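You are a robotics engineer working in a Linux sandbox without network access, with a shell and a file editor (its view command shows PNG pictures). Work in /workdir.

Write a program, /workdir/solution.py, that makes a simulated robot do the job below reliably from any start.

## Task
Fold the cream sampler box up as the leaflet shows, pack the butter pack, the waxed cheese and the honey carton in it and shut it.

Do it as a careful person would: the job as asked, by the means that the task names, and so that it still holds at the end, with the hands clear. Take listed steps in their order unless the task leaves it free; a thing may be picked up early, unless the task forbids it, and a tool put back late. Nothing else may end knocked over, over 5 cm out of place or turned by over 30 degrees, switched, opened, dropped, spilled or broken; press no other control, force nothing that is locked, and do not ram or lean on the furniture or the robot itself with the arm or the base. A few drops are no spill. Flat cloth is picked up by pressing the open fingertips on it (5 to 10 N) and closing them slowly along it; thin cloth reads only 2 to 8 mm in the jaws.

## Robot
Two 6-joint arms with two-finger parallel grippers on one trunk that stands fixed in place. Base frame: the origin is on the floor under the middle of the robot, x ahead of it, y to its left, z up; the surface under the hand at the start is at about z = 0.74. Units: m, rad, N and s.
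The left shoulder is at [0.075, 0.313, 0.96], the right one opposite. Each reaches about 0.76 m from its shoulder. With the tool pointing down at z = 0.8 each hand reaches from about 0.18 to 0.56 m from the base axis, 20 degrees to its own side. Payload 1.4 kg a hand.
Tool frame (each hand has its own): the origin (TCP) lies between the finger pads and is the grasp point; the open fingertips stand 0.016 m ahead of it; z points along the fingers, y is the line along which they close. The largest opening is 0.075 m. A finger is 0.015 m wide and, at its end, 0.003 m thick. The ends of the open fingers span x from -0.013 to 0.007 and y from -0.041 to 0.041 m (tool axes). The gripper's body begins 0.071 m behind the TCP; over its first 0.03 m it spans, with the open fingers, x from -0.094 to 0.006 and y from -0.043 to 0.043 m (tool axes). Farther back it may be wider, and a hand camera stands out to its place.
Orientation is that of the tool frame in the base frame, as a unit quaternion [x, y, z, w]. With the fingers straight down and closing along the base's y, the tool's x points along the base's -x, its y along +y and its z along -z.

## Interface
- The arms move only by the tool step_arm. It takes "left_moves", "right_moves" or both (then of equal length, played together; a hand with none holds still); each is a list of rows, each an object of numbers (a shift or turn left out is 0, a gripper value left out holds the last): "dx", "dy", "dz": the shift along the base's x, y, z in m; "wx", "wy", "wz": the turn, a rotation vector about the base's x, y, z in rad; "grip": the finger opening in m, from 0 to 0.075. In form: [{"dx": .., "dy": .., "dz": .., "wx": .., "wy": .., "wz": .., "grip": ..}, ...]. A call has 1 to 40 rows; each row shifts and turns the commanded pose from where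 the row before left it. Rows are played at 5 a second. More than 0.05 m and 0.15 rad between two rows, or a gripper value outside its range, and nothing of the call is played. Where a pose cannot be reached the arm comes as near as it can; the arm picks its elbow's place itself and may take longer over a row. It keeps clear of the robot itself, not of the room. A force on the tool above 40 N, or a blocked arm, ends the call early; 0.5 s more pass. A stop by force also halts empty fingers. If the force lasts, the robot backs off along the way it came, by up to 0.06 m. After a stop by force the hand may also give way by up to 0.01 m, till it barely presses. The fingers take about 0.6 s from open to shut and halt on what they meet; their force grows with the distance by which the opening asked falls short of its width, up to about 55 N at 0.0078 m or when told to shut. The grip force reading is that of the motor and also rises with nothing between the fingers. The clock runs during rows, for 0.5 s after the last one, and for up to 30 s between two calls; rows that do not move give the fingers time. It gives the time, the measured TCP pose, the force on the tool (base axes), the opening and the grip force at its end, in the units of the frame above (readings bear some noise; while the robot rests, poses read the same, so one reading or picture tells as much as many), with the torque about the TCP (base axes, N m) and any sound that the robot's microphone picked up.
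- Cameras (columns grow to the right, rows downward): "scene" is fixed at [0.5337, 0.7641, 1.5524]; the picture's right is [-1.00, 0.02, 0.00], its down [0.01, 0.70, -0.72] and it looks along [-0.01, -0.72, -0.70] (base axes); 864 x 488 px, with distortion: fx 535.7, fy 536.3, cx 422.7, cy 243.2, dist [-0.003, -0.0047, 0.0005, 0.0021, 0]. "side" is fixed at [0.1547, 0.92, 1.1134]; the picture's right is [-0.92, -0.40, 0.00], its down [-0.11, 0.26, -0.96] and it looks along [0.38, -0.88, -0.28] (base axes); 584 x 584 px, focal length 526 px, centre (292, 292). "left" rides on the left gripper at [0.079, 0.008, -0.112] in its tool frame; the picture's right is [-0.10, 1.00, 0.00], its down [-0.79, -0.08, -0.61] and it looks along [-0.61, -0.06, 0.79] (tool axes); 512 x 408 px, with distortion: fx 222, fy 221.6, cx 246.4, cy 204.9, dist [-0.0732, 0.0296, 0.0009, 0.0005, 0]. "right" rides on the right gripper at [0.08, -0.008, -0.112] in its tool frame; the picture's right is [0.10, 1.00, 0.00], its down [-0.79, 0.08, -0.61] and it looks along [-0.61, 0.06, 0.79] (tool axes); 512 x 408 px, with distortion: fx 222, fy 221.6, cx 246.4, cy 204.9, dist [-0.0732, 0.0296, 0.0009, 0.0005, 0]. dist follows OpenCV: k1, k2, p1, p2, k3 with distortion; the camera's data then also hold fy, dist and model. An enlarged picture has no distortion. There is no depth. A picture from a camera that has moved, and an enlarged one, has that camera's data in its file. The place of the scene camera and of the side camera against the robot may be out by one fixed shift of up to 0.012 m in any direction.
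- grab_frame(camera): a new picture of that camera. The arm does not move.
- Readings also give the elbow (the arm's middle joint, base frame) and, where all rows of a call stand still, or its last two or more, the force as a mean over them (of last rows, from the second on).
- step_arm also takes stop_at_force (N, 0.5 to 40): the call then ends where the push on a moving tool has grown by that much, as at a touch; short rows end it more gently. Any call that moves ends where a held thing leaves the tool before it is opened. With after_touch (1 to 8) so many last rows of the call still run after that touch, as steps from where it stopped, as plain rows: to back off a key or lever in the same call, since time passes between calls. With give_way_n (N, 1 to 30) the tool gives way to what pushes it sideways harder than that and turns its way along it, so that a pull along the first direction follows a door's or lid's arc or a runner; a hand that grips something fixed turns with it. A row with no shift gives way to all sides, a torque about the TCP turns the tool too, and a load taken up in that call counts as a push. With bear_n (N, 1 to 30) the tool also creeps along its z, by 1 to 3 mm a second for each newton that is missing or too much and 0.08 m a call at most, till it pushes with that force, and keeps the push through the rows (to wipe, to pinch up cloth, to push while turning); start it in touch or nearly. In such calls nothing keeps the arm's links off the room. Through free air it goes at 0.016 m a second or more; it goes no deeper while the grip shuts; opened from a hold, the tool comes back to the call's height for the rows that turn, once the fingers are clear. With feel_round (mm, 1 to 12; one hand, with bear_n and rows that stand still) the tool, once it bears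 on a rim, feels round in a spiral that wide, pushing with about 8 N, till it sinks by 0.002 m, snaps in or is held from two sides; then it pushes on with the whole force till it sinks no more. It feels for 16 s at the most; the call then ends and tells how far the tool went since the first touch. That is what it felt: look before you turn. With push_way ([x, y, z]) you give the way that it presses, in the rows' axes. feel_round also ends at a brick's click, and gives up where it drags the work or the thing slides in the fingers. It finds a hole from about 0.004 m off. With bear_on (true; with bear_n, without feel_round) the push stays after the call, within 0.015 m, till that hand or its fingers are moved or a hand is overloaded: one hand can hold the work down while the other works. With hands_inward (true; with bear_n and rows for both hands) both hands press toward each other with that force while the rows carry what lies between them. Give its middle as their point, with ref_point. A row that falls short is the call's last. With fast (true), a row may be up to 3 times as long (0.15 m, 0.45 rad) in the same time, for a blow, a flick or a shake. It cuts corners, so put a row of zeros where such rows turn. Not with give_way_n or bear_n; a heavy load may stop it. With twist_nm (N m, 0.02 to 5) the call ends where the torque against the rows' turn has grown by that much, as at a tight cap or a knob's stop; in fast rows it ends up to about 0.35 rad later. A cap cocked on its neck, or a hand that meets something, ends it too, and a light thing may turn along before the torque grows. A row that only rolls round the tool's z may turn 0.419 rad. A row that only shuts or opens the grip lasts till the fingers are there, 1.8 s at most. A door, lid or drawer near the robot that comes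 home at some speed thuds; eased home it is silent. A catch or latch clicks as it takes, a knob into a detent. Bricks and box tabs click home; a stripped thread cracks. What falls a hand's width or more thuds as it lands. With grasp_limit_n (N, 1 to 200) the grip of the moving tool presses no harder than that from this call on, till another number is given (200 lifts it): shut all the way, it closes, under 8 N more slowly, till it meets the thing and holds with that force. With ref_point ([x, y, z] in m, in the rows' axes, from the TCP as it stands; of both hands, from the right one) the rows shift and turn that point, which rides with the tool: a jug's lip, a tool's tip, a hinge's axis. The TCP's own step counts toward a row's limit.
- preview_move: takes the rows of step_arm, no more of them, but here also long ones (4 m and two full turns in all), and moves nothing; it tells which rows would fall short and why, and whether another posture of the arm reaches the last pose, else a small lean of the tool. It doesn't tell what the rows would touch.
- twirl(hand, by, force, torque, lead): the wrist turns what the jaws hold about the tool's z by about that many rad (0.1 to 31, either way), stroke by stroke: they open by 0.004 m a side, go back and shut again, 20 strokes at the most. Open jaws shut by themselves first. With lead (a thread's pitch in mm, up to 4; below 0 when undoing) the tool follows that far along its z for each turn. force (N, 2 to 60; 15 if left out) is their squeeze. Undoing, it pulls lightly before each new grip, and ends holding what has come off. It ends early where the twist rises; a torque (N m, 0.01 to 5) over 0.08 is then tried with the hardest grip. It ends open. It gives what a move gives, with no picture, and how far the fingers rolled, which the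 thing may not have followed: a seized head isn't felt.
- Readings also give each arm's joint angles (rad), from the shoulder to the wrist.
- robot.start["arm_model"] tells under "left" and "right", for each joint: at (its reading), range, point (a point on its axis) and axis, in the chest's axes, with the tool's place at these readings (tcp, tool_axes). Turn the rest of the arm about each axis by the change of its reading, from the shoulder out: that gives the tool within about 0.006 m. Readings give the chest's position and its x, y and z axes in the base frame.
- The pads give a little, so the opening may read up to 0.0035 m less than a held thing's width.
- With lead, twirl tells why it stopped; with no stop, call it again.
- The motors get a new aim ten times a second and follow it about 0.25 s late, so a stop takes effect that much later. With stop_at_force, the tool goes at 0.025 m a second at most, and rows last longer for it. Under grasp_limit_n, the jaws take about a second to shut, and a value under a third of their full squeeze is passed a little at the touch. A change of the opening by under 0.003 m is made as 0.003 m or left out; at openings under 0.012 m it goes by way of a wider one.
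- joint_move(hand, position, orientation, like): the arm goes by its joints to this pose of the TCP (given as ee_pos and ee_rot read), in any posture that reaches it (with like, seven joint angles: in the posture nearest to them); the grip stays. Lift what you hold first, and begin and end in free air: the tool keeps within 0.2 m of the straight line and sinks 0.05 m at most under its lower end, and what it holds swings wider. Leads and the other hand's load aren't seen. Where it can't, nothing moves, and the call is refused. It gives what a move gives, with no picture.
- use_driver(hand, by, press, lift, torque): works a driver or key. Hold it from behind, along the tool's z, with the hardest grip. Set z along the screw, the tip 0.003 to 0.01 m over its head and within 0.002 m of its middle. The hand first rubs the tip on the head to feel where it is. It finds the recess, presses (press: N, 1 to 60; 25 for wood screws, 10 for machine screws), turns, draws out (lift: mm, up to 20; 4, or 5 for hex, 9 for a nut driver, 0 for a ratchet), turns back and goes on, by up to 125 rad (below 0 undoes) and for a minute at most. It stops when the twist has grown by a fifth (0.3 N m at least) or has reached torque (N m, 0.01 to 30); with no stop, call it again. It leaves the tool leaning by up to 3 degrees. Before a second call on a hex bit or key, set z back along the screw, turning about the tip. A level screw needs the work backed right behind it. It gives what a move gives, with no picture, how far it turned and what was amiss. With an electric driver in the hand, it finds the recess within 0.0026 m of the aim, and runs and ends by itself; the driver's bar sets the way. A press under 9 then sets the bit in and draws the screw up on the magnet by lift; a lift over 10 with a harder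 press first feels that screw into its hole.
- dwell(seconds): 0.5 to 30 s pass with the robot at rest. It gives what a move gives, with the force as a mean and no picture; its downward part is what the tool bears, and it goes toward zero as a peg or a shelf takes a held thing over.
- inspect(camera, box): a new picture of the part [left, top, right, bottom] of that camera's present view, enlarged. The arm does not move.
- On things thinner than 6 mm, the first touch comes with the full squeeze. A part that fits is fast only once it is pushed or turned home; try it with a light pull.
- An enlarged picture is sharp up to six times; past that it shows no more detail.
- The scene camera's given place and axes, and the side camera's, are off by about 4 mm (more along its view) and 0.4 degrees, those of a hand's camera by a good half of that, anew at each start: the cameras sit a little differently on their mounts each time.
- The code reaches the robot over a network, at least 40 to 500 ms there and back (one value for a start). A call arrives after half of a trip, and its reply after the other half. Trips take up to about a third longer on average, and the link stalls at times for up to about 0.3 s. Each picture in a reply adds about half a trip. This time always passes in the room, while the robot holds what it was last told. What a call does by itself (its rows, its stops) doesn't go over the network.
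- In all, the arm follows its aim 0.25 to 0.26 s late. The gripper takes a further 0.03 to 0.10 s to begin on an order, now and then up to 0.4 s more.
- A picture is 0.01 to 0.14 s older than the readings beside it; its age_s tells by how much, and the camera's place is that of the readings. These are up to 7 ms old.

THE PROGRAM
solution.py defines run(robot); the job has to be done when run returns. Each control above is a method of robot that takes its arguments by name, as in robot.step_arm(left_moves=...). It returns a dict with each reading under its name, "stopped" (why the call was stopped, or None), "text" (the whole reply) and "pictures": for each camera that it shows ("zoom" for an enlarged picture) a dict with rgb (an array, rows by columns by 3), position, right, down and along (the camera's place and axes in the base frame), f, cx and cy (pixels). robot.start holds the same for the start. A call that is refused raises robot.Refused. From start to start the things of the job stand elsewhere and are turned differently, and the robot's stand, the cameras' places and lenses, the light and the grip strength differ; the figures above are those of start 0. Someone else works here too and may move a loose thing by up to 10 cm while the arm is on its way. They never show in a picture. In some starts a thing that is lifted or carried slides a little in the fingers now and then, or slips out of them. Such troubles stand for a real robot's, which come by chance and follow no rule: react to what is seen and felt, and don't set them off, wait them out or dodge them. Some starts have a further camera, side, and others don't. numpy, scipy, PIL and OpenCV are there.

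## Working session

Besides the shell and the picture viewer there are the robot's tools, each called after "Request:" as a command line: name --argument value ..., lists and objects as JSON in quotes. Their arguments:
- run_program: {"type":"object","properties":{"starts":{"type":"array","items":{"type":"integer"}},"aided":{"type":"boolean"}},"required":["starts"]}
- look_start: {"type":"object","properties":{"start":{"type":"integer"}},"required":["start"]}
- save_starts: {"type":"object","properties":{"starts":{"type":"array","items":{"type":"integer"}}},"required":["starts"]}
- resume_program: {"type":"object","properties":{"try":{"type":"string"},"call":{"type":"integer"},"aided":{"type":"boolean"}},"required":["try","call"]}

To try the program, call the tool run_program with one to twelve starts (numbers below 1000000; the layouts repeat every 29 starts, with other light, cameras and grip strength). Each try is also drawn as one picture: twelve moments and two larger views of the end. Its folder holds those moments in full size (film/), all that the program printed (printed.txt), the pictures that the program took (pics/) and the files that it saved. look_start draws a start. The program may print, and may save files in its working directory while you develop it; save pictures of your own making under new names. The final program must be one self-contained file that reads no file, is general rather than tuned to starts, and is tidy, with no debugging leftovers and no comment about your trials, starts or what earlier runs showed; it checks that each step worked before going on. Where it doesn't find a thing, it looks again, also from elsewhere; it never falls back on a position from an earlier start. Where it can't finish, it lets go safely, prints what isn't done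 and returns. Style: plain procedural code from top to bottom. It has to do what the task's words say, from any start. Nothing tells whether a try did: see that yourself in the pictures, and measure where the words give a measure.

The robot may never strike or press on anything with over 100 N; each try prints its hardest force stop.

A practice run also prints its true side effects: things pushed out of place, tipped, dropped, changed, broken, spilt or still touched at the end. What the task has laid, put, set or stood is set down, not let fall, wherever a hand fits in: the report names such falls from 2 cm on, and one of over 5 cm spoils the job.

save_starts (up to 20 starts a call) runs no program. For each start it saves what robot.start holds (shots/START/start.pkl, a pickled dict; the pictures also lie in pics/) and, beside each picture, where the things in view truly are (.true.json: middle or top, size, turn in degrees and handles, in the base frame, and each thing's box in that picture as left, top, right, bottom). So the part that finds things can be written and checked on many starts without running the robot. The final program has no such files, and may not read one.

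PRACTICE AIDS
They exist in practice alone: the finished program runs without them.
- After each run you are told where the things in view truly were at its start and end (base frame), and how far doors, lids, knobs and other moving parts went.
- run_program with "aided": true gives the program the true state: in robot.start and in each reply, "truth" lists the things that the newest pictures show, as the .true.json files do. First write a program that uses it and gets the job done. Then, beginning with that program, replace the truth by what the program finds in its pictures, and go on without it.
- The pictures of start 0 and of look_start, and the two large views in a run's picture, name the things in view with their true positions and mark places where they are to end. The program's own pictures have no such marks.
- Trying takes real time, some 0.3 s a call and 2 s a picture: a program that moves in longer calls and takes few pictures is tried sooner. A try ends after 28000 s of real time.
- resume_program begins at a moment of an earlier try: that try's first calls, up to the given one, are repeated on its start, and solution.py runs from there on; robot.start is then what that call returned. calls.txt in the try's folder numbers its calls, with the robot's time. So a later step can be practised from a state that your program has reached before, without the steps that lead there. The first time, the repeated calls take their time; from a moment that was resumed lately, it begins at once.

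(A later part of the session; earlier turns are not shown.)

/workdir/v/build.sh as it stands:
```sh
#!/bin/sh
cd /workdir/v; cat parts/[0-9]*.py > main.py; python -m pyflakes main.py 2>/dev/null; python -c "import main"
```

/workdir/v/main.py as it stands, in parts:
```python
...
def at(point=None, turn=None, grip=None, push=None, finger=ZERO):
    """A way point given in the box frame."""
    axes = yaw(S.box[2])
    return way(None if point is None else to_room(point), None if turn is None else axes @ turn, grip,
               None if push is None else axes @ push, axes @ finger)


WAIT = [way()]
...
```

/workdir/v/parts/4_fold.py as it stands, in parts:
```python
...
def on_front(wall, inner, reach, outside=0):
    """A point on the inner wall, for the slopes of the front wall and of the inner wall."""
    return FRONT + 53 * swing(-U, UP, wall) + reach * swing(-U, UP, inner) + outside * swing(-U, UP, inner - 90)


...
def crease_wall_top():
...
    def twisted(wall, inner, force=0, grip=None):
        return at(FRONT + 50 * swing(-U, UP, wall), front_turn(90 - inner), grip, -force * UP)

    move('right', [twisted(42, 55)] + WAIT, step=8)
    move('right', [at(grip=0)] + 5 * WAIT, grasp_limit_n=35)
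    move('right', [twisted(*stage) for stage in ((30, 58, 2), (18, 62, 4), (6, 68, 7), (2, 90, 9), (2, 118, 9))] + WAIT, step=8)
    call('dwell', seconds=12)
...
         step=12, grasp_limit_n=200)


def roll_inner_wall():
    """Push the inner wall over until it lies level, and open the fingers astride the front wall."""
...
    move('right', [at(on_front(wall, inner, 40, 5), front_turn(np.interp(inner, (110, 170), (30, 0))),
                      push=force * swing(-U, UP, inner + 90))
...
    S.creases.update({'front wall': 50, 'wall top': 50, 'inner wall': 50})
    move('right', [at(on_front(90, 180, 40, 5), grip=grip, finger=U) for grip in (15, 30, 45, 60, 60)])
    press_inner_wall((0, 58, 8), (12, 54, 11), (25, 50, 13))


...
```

Request:
resume_program --try "087_start8" --call 320 --aided true

```text
start 8: the program ran to its end; ended at 700 s after 46 calls; force stops 0; side effects: sampler is still touched; picture: runs/088_start8/film.png
truly, at the start (base frame, m): cream sampler box middle [0.524, -0.144, 0.741], turned 155.0 degrees; butter pack middle [0.513, 0.126, 0.756], turned -111.0 degrees; cream sampler box inside top [0.524, -0.146, 0.743], turned 155.0 degrees; waxed cheese middle [0.416, 0.193, 0.756], turned 99.0 degrees; honey carton middle [0.545, -0.493, 0.756], turned -52.0 degrees; cream sampler box right lid wing middle [0.342, -0.26, 0.741], turned to 0.0 degrees (shut 90.0, open 0.0); cream sampler box right back ear middle [0.37, -0.173, 0.741], turned to 0.0 degrees (shut 90.0, open 0.0); cream sampler box lid middle [0.448, -0.306, 0.741], turned to -0.0 degrees (shut 90.0, open 0.0); cream sampler box lid flap middle [0.414, -0.381, 0.741], turned to 0.0 degrees (shut 90.0, open 0.0); cream sampler box back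 wall middle [0.485, -0.228, 0.741], turned to -0.0 degrees (shut 90.0, open 0.0); cream sampler box right front ear middle [0.448, -0.006, 0.741], turned to -0.0 degrees (shut 90.0, open 0.0); cream sampler box right side middle [0.409, -0.09, 0.741], turned to 0.0 degrees (shut 90.0, open 0.0); cream sampler box left lid wing middle [0.552, -0.358, 0.741], turned to 0.0 degrees (shut 90.0, open 0.0); cream sampler box left back ear middle [0.601, -0.281, 0.741], turned to 0.0 degrees (shut 90.0, open 0.0); cream sampler box front wall middle [0.563, -0.06, 0.741], turned to -0.0 degrees (shut 90.0, open 0.0); cream sampler box left side middle [0.64, -0.198, 0.741], turned to 0.0 degrees (shut 90.0, open 0.0)
truly, at the end (base frame, m): cream sampler box middle [0.348, -0.042, 0.741], turned -2.0 degrees; butter pack middle [0.35, 0.423, 0.756], turned 179.0 degrees; cream sampler box inside top [0.348, -0.04, 0.743], turned -2.0 degrees; waxed cheese middle [0.467, 0.423, 0.756], turned 102.0 degrees; honey carton middle [0.545, -0.493, 0.756], turned -52.0 degrees; cream sampler box front wall middle [0.344, -0.134, 0.747], turned to 11.3 degrees (shut 90.0, open 0.0); cream sampler box wall top middle [0.343, -0.159, 0.755], turned to 63.4 degrees (shut 90.0, open 0.0); cream sampler box inner wall middle [0.343, -0.166, 0.782], turned to 2.1 degrees (shut 90.0, open 0.0); cream sampler box left back ear middle [0.272, 0.023, 0.772], turned to 94.2 degrees (shut 90.0, open 0.0); cream sampler box left front ear middle [0.267, -0.107, 0.773], turned to 79.8 degrees (shut 90.0, open 0.0); cream sampler box left side middle [0.241, -0.037, 0.767], turned to 77.5 degrees (shut 90.0, open 0.0); cream sampler box back wall middle [0.352, 0.05, 0.741], turned to 0.1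 degrees (shut 90.0, open 0.0); cream sampler box right front ear middle [0.421, -0.113, 0.77], turned to 79.7 degrees (shut 90.0, open 0.0); cream sampler box right back ear middle [0.427, 0.016, 0.77], turned to 94.7 degrees (shut 90.0, open 0.0); cream sampler box right side middle [0.453, -0.046, 0.767], turned to 83.2 degrees (shut 90.0, open 0.0); cream sampler box lid middle [0.356, 0.137, 0.742], turned to -0.1 degrees (shut 90.0, open 0.0)
truly, parts that move: cream sampler box right lid wing turns from 90 (shut) to 0 (open) degrees: 0 at the start, 0 to 0.3 on the way, 0.2 at the end; cream sampler box right back ear turns from 90 (shut) to 0 (open) degrees: 0 at the start, -23.5 to 172.1 on the way, 94.7 at the end; cream sampler box lid turns from 90 (shut) to 0 (open) degrees: -0 at the start, -0.2 to 7.4 on the way, -0.1 at the end; cream sampler box lid flap turns from 90 (shut) to 0 (open) degrees: 0 at the start, 0 to 0.3 on the way, 0.3 at the end; cream sampler box back wall turns from 90 (shut) to 0 (open) degrees: -0 at the start, -10.2 to 0.6 on the way, 0.1 at the end; cream sampler box right front ear turns from 90 (shut) to 0 (open) degrees: -0 at the start, -23.6 to 149.3 on the way, 79.7 at the end; cream sampler box right side turns from 90 (shut) to 0 (open) degrees: 0 at the start, 0 to 144.7 on the way, 83.2 at the end; cream sampler box left lid wing turns from 90 (shut) to 0 (open) degrees: 0 at the start, 0 to 0.2 on the way, 0.2 at the end
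```

```bash
cd /workdir; python v/sh.py - s; python v/sh.py - t prise_up raise_front crease_wall_top roll_inner_wall press_inner_wall seat_tabs click_tabs | cut -c1-150
```

```text
# 088_start8
  333 * prise_up:1016 stopped stopped in row 11 (right hand): the held thing left the tool; the commanded pose is now the measured one
  334 * prise_up:1016 stopped stopped in row 1 (right hand): the held thing left the tool; the commanded pose is now the measured one
  366 !! the rolled wall is not in the fingers
== 11 the front wall FAILED n=366 t=700 cpu=1 [348. -42.  88.] Rbe=95 Rfe=80 Rs=83 Lbe=94 fw=11 Ls=78 wt=63 iw=2 Lfe=80 
# 088_start8
329 prise_up:1004 R[-180.9 28.1 13.2] e[0.4 1.9 -1.2] F[-0.7 0.6 1.1] w74.9 box [0.9 -0.4] 0
330 prise_up:1005 R[-164.1 30. -1.2] e[-5.4 -0. 1.2] F[-0.5 0.7 0.5] w74.9 box [9. -2.2] 0
331 prise_up:1008 R[-91.3 27.2 1.8] e[2.2 2.8 1.2] F[4. -0.6 24.] w74.4 box [9. -2.2] 0
332 prise_up:1009 R[-96.1 27.4 1.8] e[7. 2.7 1.2] F[-0.5 -1. 22.2] w72.0 box [8. -2.2] 0
335 prise_up:1016 R[-94.7 31.6 2.5] e[5.6 -1.5 0.5] F[-6.9 1.7 16.8] w54.7 box [12. -3.1] -1 wt=12
336 prise_up:1017 R[-99.4 26.6 56.8] e[-4.7 3.4 6.2] F[2.7 -2.3 -1.3] w74.9 box [12. -3.1] -1
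347 raise_front:1124 R[-191.9 -0.9 32.4] e[0.4 0.9 -0.9] F[-0.9 -0.2 2.4] w40.1 box [-0.1 -0.7] -1
348 raise_front:1125 R[-145.6 1.2 4.1] e[-0.9 -1.2 0.4] F[-0.4 0.3 0.7] w40.1 box [-0.1 -0.7] -1 wt=15 iw=2
349 raise_front:1126 R[-135.4 0.2 22.9] e[-3.9 -0.2 -1.6] F[0.3 0.2 0.] w2.2 box [-0.1 -0.7] 0 fw=8 wt=26 iw=9
351 raise_front:1133 R[-63. 2.6 76.7] e[4.3 -2.6 4.7] F[-2.7 2.8 -2.1] w1.9 box [-0.1 -0.7] 0 Rfe=88 Rs=81 fw=82 Ls=78 wt=20 iw=5 Lfe=88
352 raise_front:1134 R[-120. -1.2 62.7] e[0.9 1.2 -1.1] F[-0.3 -0.2 0.9] w13.7 box [-0.1 -0.7] 0 Rfe=80 fw=40 wt=15 iw=2 Lfe=80
353 crease_wall_top:1142 R[-104.5 0.4 36.3] e[0.8 -0.4 -1.4] F[0.1 0.8 -0.1] w13.7 box [-0.1 -0.7] 0
354 crease_wall_top:1143 R[-104.5 0.3 35.7] e[0.8 -0.3 -0.8] F[-0.7 -0.5 -0.1] w2.4 box [-0.1 -0.7] 0 iw=1
355 crease_wall_top:1144 R[-112.8 0.7 4.3] e[-3.6 -0.7 -1.] F[-0.6 1.5 9.9] w2.4 box [-0.1 -0.7] 0 Rfe=92 Rs=83 fw=-0 wt=107 iw=10
357 crease_wall_top:1146 R[-106.2 0.6 102.9] e[1.8 -0.6 2.2] F[1.9 -4.3 -0.1] w18.2 box [-0.1 -0.7] 0 Rfe=80 fw=20 wt=64 iw=2
358 roll_inner_wall:1152 R[-137.7 0.5 110.8] e[-1.6 -0.5 -2.6] F[0.5 -0.4 2.3] w0.0 box [-0.1 -0.7] 0
359 roll_inner_wall:1153 R[-137.8 -1. 75.1] e[0.5 1. -2.3] F[-0.2 2.9 1.4] w0.0 box [-0.1 -0.7] 0
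360 roll_inner_wall:1154 R[-31.1 1.5 47.3] e[4.6 -1.5 12.2] F[-0.5 1. 0.4] w0.0 box [-0.1 -0.7] 0
361 roll_inner_wall:1159 R[-33.6 3.8 43.6] e[7.1 -3.8 15.9] F[1.1 -1.7 -1.1] w60.0 box [-0.1 -0.7] 0
362 press_inner_wall:1172 R[-43.7 8. 12.3] e[17.7 -8. 26.6] F[-1.3 0.4 1.4] w50.2 box [-0.1 -0.7] 0
363 press_inner_wall:1172 R[-53.3 6.3 2.6] e[15. -6.3 21.6] F[-0.4 -0.4 1.7] w31.7 box [-0.1 -0.7] 0 fw=7
364 press_inner_wall:1172 R[-60.4 6.2 2.8] e[10.5 -6.2 16.] F[1.2 -1.3 0.4] w17.5 box [-0.1 -0.7] 0
365 seat_tabs:1180 R[-68.3 4.9 6.1] e[5.8 -4.9 11.4] F[0.9 -0.9 -0.6] w0.0 box [-0.1 -0.7] 0 fw=11
```

```bash
cd /workdir
python - <<'E'
p='v/parts/4_fold.py'; s=open(p).read()
s=s.replace("[twisted(15, 105, 3), twisted(30, 95), twisted(33, 95, grip=18)] + WAIT + [at(on_front(33, 95, 75))]","[twisted(10, 102, 3), twisted(20, 86), twisted(20, 86, grip=18)] + WAIT + [at(on_front(20, 86, 75))]")
s=s.replace("on_front(33, 95, 75, 35)","on_front(20, 86, 75, 35)").replace("on_front(33, 95, 40, 30)","on_front(20, 86, 38, 30)")
s=s.replace("""((33, 95, 0), (55, 115, 1), (75, 135, 2.5), (90, 152, 4), (90, 152, 4),
                                              (90, 165, 5), (90, 180, 6), (90, 180, 6))""","""((20, 86, 0), (40, 106, 1), (60, 125, 2), (78, 143, 3), (90, 156, 4),
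                                              (90, 156, 4), (90, 168, 5), (90, 180, 6), (90, 180, 6))""")
open(p,'w').write(s)
E
sh v/build.sh
```

```text
(no output)
```

Request:
resume_program --try "087_start8" --call 320 --aided true

```text
start 8: the program ran to its end; ended at 695 s after 40 calls; force stops 0; side effects: sampler is still touched; picture: runs/089_start8/film.png
truly, at the start (base frame, m): cream sampler box middle [0.524, -0.144, 0.741], turned 155.0 degrees; butter pack middle [0.513, 0.126, 0.756], turned -111.0 degrees; cream sampler box inside top [0.524, -0.146, 0.743], turned 155.0 degrees; waxed cheese middle [0.416, 0.193, 0.756], turned 99.0 degrees; honey carton middle [0.545, -0.493, 0.756], turned -52.0 degrees; cream sampler box right lid wing middle [0.342, -0.26, 0.741], turned to 0.0 degrees (shut 90.0, open 0.0); cream sampler box right back ear middle [0.37, -0.173, 0.741], turned to 0.0 degrees (shut 90.0, open 0.0); cream sampler box lid middle [0.448, -0.306, 0.741], turned to -0.0 degrees (shut 90.0, open 0.0); cream sampler box lid flap middle [0.414, -0.381, 0.741], turned to 0.0 degrees (shut 90.0, open 0.0); cream sampler box back wall middle [0.485, -0.228, 0.741], turned to -0.0 degrees (shut 90.0, open 0.0); cream sampler box right front ear middle [0.448, -0.006, 0.741], turned to -0.0 degrees (shut 90.0, open 0.0); cream sampler box right side middle [0.409, -0.09, 0.741], turned to 0.0 degrees (shut 90.0, open 0.0); cream sampler box left lid wing middle [0.552, -0.358, 0.741], turned to 0.0 degrees (shut 90.0, open 0.0); cream sampler box left back ear middle [0.601, -0.281, 0.741], turned to 0.0 degrees (shut 90.0, open 0.0); cream sampler box front wall middle [0.563, -0.06, 0.741], turned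 to -0.0 degrees (shut 90.0, open 0.0); cream sampler box left side middle [0.64, -0.198, 0.741], turned to 0.0 degrees (shut 90.0, open 0.0)
truly, at the end (base frame, m): cream sampler box middle [0.347, -0.045, 0.741], turned -2.0 degrees; butter pack middle [0.35, 0.423, 0.756], turned 179.0 degrees; cream sampler box inside top [0.347, -0.043, 0.743], turned -2.0 degrees; waxed cheese middle [0.467, 0.423, 0.756], turned 102.0 degrees; honey carton middle [0.545, -0.493, 0.756], turned -52.0 degrees; cream sampler box front wall middle [0.343, -0.137, 0.746], turned to 11.2 degrees (shut 90.0, open 0.0); cream sampler box wall top middle [0.342, -0.162, 0.755], turned to 63.1 degrees (shut 90.0, open 0.0); cream sampler box inner wall middle [0.342, -0.169, 0.782], turned to 2.6 degrees (shut 90.0, open 0.0); cream sampler box left back ear middle [0.27, 0.02, 0.772], turned to 94.3 degrees (shut 90.0, open 0.0); cream sampler box left front ear middle [0.265, -0.11, 0.773], turned to 79.8 degrees (shut 90.0, open 0.0); cream sampler box left side middle [0.24, -0.04, 0.767], turned to 77.6 degrees (shut 90.0, open 0.0); cream sampler box back wall middle [0.351, 0.047, 0.741], turned to 0.1 degrees (shut 90.0, open 0.0); cream sampler box right front ear middle [0.42, -0.117, 0.77], turned to 79.7 degrees (shut 90.0, open 0.0); cream sampler box right back ear middle [0.426, 0.013, 0.77], turned to 94.8 degrees (shut 90.0, open 0.0); cream sampler box right side middle [0.451, -0.049, 0.767], turned to 83.3 degrees (shut 90.0, open 0.0); cream sampler box lid middle [0.355, 0.134, 0.742], turned to -0.1 degrees (shut 90.0, open 0.0)
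truly, parts that move: cream sampler box right lid wing turns from 90 (shut) to 0 (open) degrees: 0 at the start, 0 to 0.2 on the way, 0.2 at the end; cream sampler box right back ear turns from 90 (shut) to 0 (open) degrees: 0 at the start, 0 to 95 on the way, 94.8 at the end; cream sampler box lid turns from 90 (shut) to 0 (open) degrees: -0 at the start, -0.1 to 0.3 on the way, -0.1 at the end; cream sampler box lid flap turns from 90 (shut) to 0 (open) degrees: 0 at the start, 0 to 0.3 on the way, 0.3 at the end; cream sampler box back wall turns from 90 (shut) to 0 (open) degrees: -0 at the start, -0.4 to 0.1 on the way, 0.1 at the end; cream sampler box right front ear turns from 90 (shut) to 0 (open) degrees: -0 at the start, -0 to 91.7 on the way, 79.7 at the end; cream sampler box right side turns from 90 (shut) to 0 (open) degrees: 0 at the start, 0 to 85.1 on the way, 83.3 at the end; cream sampler box left lid wing turns from 90 (shut) to 0 (open) degrees: 0 at the start, 0 to 0.2 on the way, 0.2 at the end
```

```bash
cd /workdir; python v/sh.py - s; python v/sh.py - t prise_up roll_inner_wall press_inner_wall seat_tabs click_tabs | cut -c1-150
```

```text
# 089_start8
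  360 !! the rolled wall is not in the fingers
== 11 the front wall FAILED n=360 t=695 cpu=1 [347. -45.  88.] Rbe=95 Rfe=80 Rs=83 Lbe=94 fw=11 Ls=78 wt=63 iw=3 Lfe=80 
# 089_start8
329 prise_up:1004 R[-181.4 28. 13.4] e[0.9 2. -1.4] F[-1. 3.1 1.] w74.9 box [1. -0.4] 0
330 prise_up:1005 R[-164.3 30.6 -1.3] e[-5.2 -0.6 1.3] F[-1.2 2. 0.8] w74.9 box [8.1 -2.2] 0
331 prise_up:1008 R[-90.9 26.8 2.1] e[1.6 3.8 0.9] F[5.6 0.6 23.3] w74.4 box [8.1 -2.2] 0
332 prise_up:1009 R[-96.2 27.2 1.8] e[6.9 3.4 1.2] F[-0.2 -0.2 21.6] w73.0 box [7.1 -2.2] 0
333 prise_up:1016 R[-94.9 32.1 3.8] e[5.6 -1.5 -0.8] F[-2.8 1.2 15.3] w57.4 box [10.1 -2.2] 0 wt=12
334 prise_up:1017 R[-104.9 28.7 60.7] e[0.7 1.9 2.3] F[0.1 -0.3 -0.6] w74.9 box [10.1 -2.2] 0
352 roll_inner_wall:1152 R[-156.8 0.1 94.3] e[0.3 -0.1 -2.3] F[0.2 -1. 1.5] w0.0 box [0.2 -1.3] 0
353 roll_inner_wall:1153 R[-150.8 -0.9 57.8] e[1.9 0.9 -2.3] F[-1.2 -0.1 2.] w0.0 box [0.2 -1.3] 0
354 roll_inner_wall:1154 R[-30.3 2.3 48.5] e[3.8 -2.3 11.] F[-1.5 1.7 -1.] w0.0 box [0.2 -1.3] 0 fw=21
355 roll_inner_wall:1159 R[-32.3 4.8 45.1] e[5.8 -4.8 14.4] F[0.2 -0.5 -0.1] w60.2 box [0.2 -1.3] 0
356 press_inner_wall:1172 R[-41.5 6.8 13.3] e[15.5 -6.8 25.6] F[0.3 -0.2 1.2] w50.4 box [0.2 -1.3] 0
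357 press_inner_wall:1172 R[-52. 5.8 3.2] e[13.7 -5.8 21.] F[-0.2 1.7 1.6] w32.4 box [0.2 -1.3] 0 fw=8
358 press_inner_wall:1172 R[-59.6 6.1 3.1] e[9.7 -6.1 15.7] F[-0.1 -1.1 0.] w18.2 box [0.2 -1.3] 0
359 seat_tabs:1180 R[-66.8 5.3 6.3] e[4.3 -5.3 11.2] F[1.4 0.6 -1.1] w0.0 box [0.2 -1.3] 0 fw=11
```

```bash
cd /workdir; cat solution.py; wc -l v/parts/*.py; cat v/parts/4_fold.py
```

```text
import sys; sys.path.insert(0,'/workdir/v')
import dev
def run(robot): dev.run(robot,last=11,single=True)
  338 v/parts/1_arm.py
  339 v/parts/2_see.py
  268 v/parts/3_prepare.py
  271 v/parts/4_fold.py
  190 v/parts/5_lid.py
   58 v/parts/9_run.py
 1464 total
def carry_box(goal):
    """Take the box by its right wall, and slide it round to a place and heading."""
    start, spot = S.box, np.array([-38, -103, 28])
    stand_by('left')
    travel('right', at(spot + 40 * UP, DOWN, 38))
    move('right', [at(spot)], step=15)
    pinch('right', 'right wall')
    angle, path = wrap(goal[2] - start[2]), []
    for part in np.linspace(0, 1, 13):
        # The lid must have swung clear of what stands beyond it before the box moves away from the robot.
        ahead = part ** 3 if goal[0] > start[0] else 1 - (1 - part) ** 3
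        S.box = start + (ahead * (goal[0] - start[0]), part * (goal[1] - start[1]), part * angle)
        path.append(at(spot, DOWN))
    move('right', path + 2 * WAIT + [at(grip=36)] + 2 * WAIT + [at(spot + 60 * UP)])


def turn_box(goal):
    for _ in range(4):
        watch_box('right')
        if np.linalg.norm(S.box[:2] - goal[:2]) < 18 and abs(wrap(S.box[2] - goal[2])) < 6:
            return
        carry_box(goal)
    raise Trouble('the box does not come to its place')


# ---------------------------------------------------------------- folding the tray

CROSSWISE = np.array([360.0, -50, 90])
FRONT = np.array([-66.5, 0, 1.5])
BEFORE_FRONT = -130 * U


def expect(hand, angles, tolerance, target=MIDDLE):
    """Look whether creases have come to rest at about these angles."""
    S.creases.update(angles)
    watch_box(hand, angles, target)
    for name, angle in angles.items():
        if abs(S.creases[name] - angle) > tolerance:
            raise Trouble(f'the {name} stands at {S.creases[name]:.0f} degrees')


def pinch(hand, name, least=1, most=5):
    move(hand, [way(grip=0)] + 3 * WAIT)
    if not least < width(hand) < most:
        raise Trouble(f'the {name} is not in the fingers')


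def hold_down(hand, point, toward, tilt, force):
    """Pin the card to the table with the shut fingertips, the hand leaning out of the other one's way."""
    stand_by(OTHER[hand])
    travel(hand, at(point + 15 * UP, lean(toward, tilt, across(toward)), 0))
    move(hand, [at(point + 3 * UP, push=-3 * UP), at(push=-force * UP)], step=6, ramp=6)


def prise_up(hand, edge, out, length, top):
    """Start a crease: set one fingertip against the panel's edge, pin the card with the other, and roll the hand."""
    level = across(out)
    stand_by(OTHER[hand])
    travel(hand, at(edge + 9 * out + 12 * UP, lean(out, 7, level), 75, finger=out))
    move(hand, [at(edge + 9 * out, push=-2 * UP, finger=out), at(edge - 2 * out, push=-1.5 * out - 2 * UP, finger=out)]
         + WAIT, step=5)
    pin = (fingertip(hand) - 75 * out) * (1, 1, 0) + 3 * UP
    move(hand, [at(pin, lean(out, 5, level), push=-21 * UP, finger=-out)], ramp=5)
    move(hand, [at(pin, grip=65, finger=-out)] + 2 * WAIT, grasp_limit_n=14)
    path = []
    for angle in top * np.linspace(0, 1, 11) ** 1.7:
        span = 75 * out + length * (swing(out, UP, angle) - out) - 3 * UP
        slope = np.degrees(np.arctan2(span[2], span @ out))
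        path.append(at(pin, lean(out, -slope, level), np.linalg.norm(span) - 10,
                       -np.interp(angle, (20, 45), (21, 15)) * UP, -out))
    move(hand, path)
    move(hand, [at(pin, grip=75, finger=-out)] + WAIT + [at(push=ZERO), at(pin + 15 * out + 60 * UP, finger=-out)],
         ramp=7, grasp_limit_n=200)


def slip_under(hand, hinge, out, radius):
    travel(hand, at(hinge + (radius + 35) * out + 20 * UP, lean(out, 45, across(out)), 0))
    move(hand, [at(hinge + (radius + 30) * out + 4 * UP), at(hinge + radius * out + 4 * UP, push=-out)], step=8)


def sweep(hand, hinge, out, radius, top, most, seconds=2):
    """Carry a panel over from behind, pushing the harder the more it lags, until an angle or a force is reached."""
    def behind(angle, force):
        return at(hinge + radius * swing(out, UP, angle), push=force * swing(UP, -out, angle - 10))

    reached, force = 10, 3
    for _ in range(20):
        goal = min(reached + 22, top)
        move(hand, [behind(goal, force)] + WAIT, step=7)
        arm = fingertip(hand) - hinge
        reached = np.degrees(np.arctan2(max(arm[2], 0), arm @ out))
        force = max(force + 0.2 * radius * np.radians(goal - reached), 0)
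        if reached > top - 3 or force > most:
            break
    call('dwell', seconds=seconds)
    move(hand, [behind(angle, 0) for angle in np.linspace(reached, 60, 6)] + [at(hinge + 65 * out + 65 * UP)], ramp=6)


def fold_side(hand):
    """Fold a side wall far past upright, and farther if need be, until it springs back to just short of upright."""
    name, out = hand + ' side', SIGN[hand] * V
    watch_box(OTHER[hand], [name])
    if S.creases[name] < 14:
        prise_up(hand, 152.5 * out, out, 51, 50)
        expect(OTHER[hand], {name: 22}, 11)
    for top in (149, 156):
        if S.creases[name] < 84:
            hold_down(OTHER[hand], -45 * out, -out, 22, 20)
            slip_under(hand, 101.5 * out + 1.5 * UP, out, 38)
            sweep(hand, 101.5 * out + 1.5 * UP, out, 38, top, 11, 25)
            expect(hand, {name: 87}, 16)


def wall_axes(side, angle):
    """The foot of a side wall that stands at an angle, the way up along it and the way in from it."""
    out = SIGN[side] * V
    return 101.5 * out + 1.5 * UP, swing(out, UP, angle), swing(UP, -out, angle)


def twist_ear(hand, side, end, start, facing):
    """Pinch an ear from above and twist it in; the hand's camera faces along the ear or against it."""
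    def on_ear(angle, wall=85, rise=0, grip=None):
        foot, up, inward = wall_axes(side, wall)
        along, fingers = swing(end, inward, angle), wall_axes(side, max(wall, 78))
        heading = facing * swing(end, fingers[2], angle)
        return at(foot + 63 * end + (33 + 5 * facing) * along + 27 * up + rise * fingers[1],
                  np.c_[heading, np.cross(heading, fingers[1]), -fingers[1]], grip)

    wall = S.creases[side + ' side']
    travel(hand, on_ear(start, wall, 50, 50))
    move(hand, [on_ear(start, wall)], step=20)
    move(hand, [on_ear(start, grip=0)], step=4)
    pinch(hand, 'ear')
    move(hand, [on_ear(angle) for angle in np.linspace(start, 150, 13)] + 4 * WAIT)
    move(hand, [on_ear(angle) for angle in np.linspace(150, 85, 6)] + [at(grip=25)] + WAIT + [on_ear(85, rise=60)])


def fold_back_ear(hand):
    """Twist a back ear in, then squeeze it flat on its wall, so that it rests past square and clears the back wall."""
    name, out = hand + ' back ear', SIGN[hand] * V
    watch_box(OTHER[hand], [name])
    hold_down(OTHER[hand], -25 * U - 45 * out, -out, 22, 14)
    if S.creases[name] < 55:
        twist_ear(hand, hand, U, S.creases[name], -1)
    foot, up, inward = wall_axes(hand, 80)
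    wall = foot + 21 * up + 30 * U
    astride = wall + 12 * inward
    travel(hand, at(astride + 70 * U, np.c_[-U, -SIGN[hand] * inward, -up], 48))
    move(hand, [at(astride)] + WAIT, step=12)
    move(hand, [at(wall + 2.5 * inward, grip=0)] + 8 * WAIT, step=3)
    squeezed = width(hand)
    move(hand, [at(astride + 4 * U, grip=48), at(astride + 30 * U + 50 * up)], step=8)
    expect(hand, {name: 96}, 25)
    if squeezed < 5:
        raise Trouble(f'the {name} was not caught')


def fold_front_ear(side):
    """Twist a front ear in, to rest a little short of square, so that the front wall will take it along."""
    name = side + ' front ear'
    watch_box('left', [name])
    if S.creases[name] < 55:
        hold_down('left', 135 * U, U, 25, 14)
        twist_ear('right', side, -U, S.creases[name], -SIGN[side])
        expect('right', {name: 79}, 25)


def on_front(wall, inner, reach, outside=0):
    """A point on the inner wall, for the slopes of the front wall and of the inner wall."""
    return FRONT + 53 * swing(-U, UP, wall) + reach * swing(-U, UP, inner) + outside * swing(-U, UP, inner - 90)


def front_turn(angle):
    return lean(-U, angle, across(U))


def raise_front():
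    """Pinch the inner wall, which stands a little off the table, and carry the front wall upright by it."""
    travel('right', at(FRONT - 125 * U + 30 * UP, front_turn(58), 40, finger=-U))
    move('right', [at(FRONT - 120 * U + 3 * UP, finger=-U), at(FRONT - 80 * U + 3 * UP, push=1.5 * U, finger=-U)], step=7)
    move('right', [at(on_front(0, 45, 28), front_turn(45), 0, ZERO)], step=6)
    pinch('right', 'inner wall')

    def carried(angle, push):
        return at(on_front(angle, 45 + 0.68 * angle, 28), front_turn(45 - 0.68 * angle), push=push)

    S.creases.update({'front wall': 37, 'wall top': 30})
    move('right', [carried(angle, U - UP) for angle in range(10, 91, 10)] + 3 * WAIT)
    move('right', [carried(angle, ZERO) for angle in (75, 60, 45)] + [at(on_front(42, 62, 28), front_turn(28), 14)])


def crease_wall_top():
    """Grip right down to the front wall and twist the wall top well over, or the next crease would take its share."""
    def twisted(wall, inner, force=0, grip=None):
        return at(FRONT + 50 * swing(-U, UP, wall), front_turn(90 - inner), grip, -force * UP)

    move('right', [twisted(42, 55)] + WAIT, step=8)
    move('right', [at(grip=0)] + 5 * WAIT, grasp_limit_n=35)
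    move('right', [twisted(*stage) for stage in ((30, 58, 2), (18, 62, 4), (6, 68, 7), (2, 90, 9), (2, 118, 9))] + WAIT, step=8)
    call('dwell', seconds=12)
    move('right', [twisted(10, 102, 3), twisted(20, 86), twisted(20, 86, grip=18)] + WAIT + [at(on_front(20, 86, 75))],
         step=12, grasp_limit_n=200)


def roll_inner_wall():
    """Push the inner wall over until it lies level, and open the fingers astride the front wall."""
    travel('right', at(on_front(20, 86, 75, 35), front_turn(30), 0))
    move('right', [at(on_front(20, 86, 38, 30))])
    move('right', [at(on_front(wall, inner, 40, 5), front_turn(np.interp(inner, (110, 170), (30, 0))),
                      push=force * swing(-U, UP, inner + 90))
                   for wall, inner, force in ((20, 86, 0), (40, 106, 1), (60, 125, 2), (78, 143, 3), (90, 156, 4),
                                              (90, 156, 4), (90, 168, 5), (90, 180, 6), (90, 180, 6))], step=8)
    S.creases.update({'front wall': 50, 'wall top': 50, 'inner wall': 50})
    move('right', [at(on_front(90, 180, 40, 5), grip=grip, finger=U) for grip in (15, 30, 45, 60, 60)])
    press_inner_wall((0, 58, 8), (12, 54, 11), (25, 50, 13))


def regain_inner_wall():
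    """Push a rolled wall that has sprung back upright with one finger, and bring the other down on the inner wall."""
    travel('right', at(on_front(25, 25, -10, 4), front_turn(35), 56, finger=-U))
    move('right', [at(on_front(angle, angle, -10, 2), push=angle / 25 * swing(UP, U, angle), finger=-U)
                   for angle in range(40, 91, 10)], step=8)
    move('right', [at(on_front(90, 90, -12, 2), front_turn(0), 48, 3 * U - 10 * UP, -U)] + WAIT)


def press_inner_wall(*stages):
    move('right', [at(FRONT + 53 * UP + 7 * U + 37 * swing(U, -UP, angle), grip=grip, push=-force * UP, finger=U)
                   for angle, grip, force in stages] + WAIT, step=5)


def seat_tabs():
    """Shut the fingers on both walls, then bear down while the pinch eases, so that the tabs drop into their slots."""
    press_inner_wall((35, 44, 13), (45, 38, 13), (55, 32, 12))
    press_inner_wall((65, 25, 10), (75, 18, 8))
    move('right', [at(FRONT + 4 * U + 16 * UP, grip=0, push=-5 * UP)])
    pinch('right', 'rolled wall', 5, 12)
    move('right', [at(push=-18 * UP)] + 2 * WAIT)
    for force in (30, 20, 14, 9, 5, 3):
        move('right', 4 * WAIT, grasp_limit_n=force)
    move('right', [at(grip=30, push=ZERO)] + 2 * WAIT + [at(FRONT + 4 * U + 100 * UP)], ramp=8, grasp_limit_n=200)
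    S.creases.update({'wall top': 70, 'inner wall': 90})


def click_tabs():
    travel('right', at(FRONT + 10 * U + 72 * UP, front_turn(0), 0))
    move('right', 2 * WAIT + [at(FRONT + 11 * U + 54 * UP, push=-4 * UP), at(push=-28 * UP)] + 2 * WAIT, step=6, ramp=2)
    move('right', [at(push=ZERO), at(FRONT + 10 * U + 100 * UP)], ramp=8)


def fold_front():
    """Raise the front wall, roll the inner wall over the ears and lock its tabs in the floor."""
    rolled = S.creases['inner wall'] > 30
    watch_box('right', ['front wall'], BEFORE_FRONT)
    if S.creases['front wall'] < 22:
        watch_box('left', ['wall top'])
    if S.creases['front wall'] + S.creases['wall top'] < 11:
        prise_up('right', -171.5 * U + 30 * V, -U, 54, 56)
        expect('left', {'wall top': 20}, 12)
    if S.creases['front wall'] < 78:
        hold_down('left', 5 * U + 32 * V, U, 33, 20)
        if S.creases['front wall'] < 22:
            raise_front()
            crease_wall_top()
        regain_inner_wall() if rolled else roll_inner_wall()
        seat_tabs()
        expect('right', {'front wall': 89}, 11, BEFORE_FRONT)
    click_tabs()
    S.creases.update({name: 89 for name in CREASES if name.endswith(('side', 'front ear', 'top', 'inner wall'))})
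    if S.heard.count('click') < 2:
        raise Trouble('the tabs have not clicked home')
```

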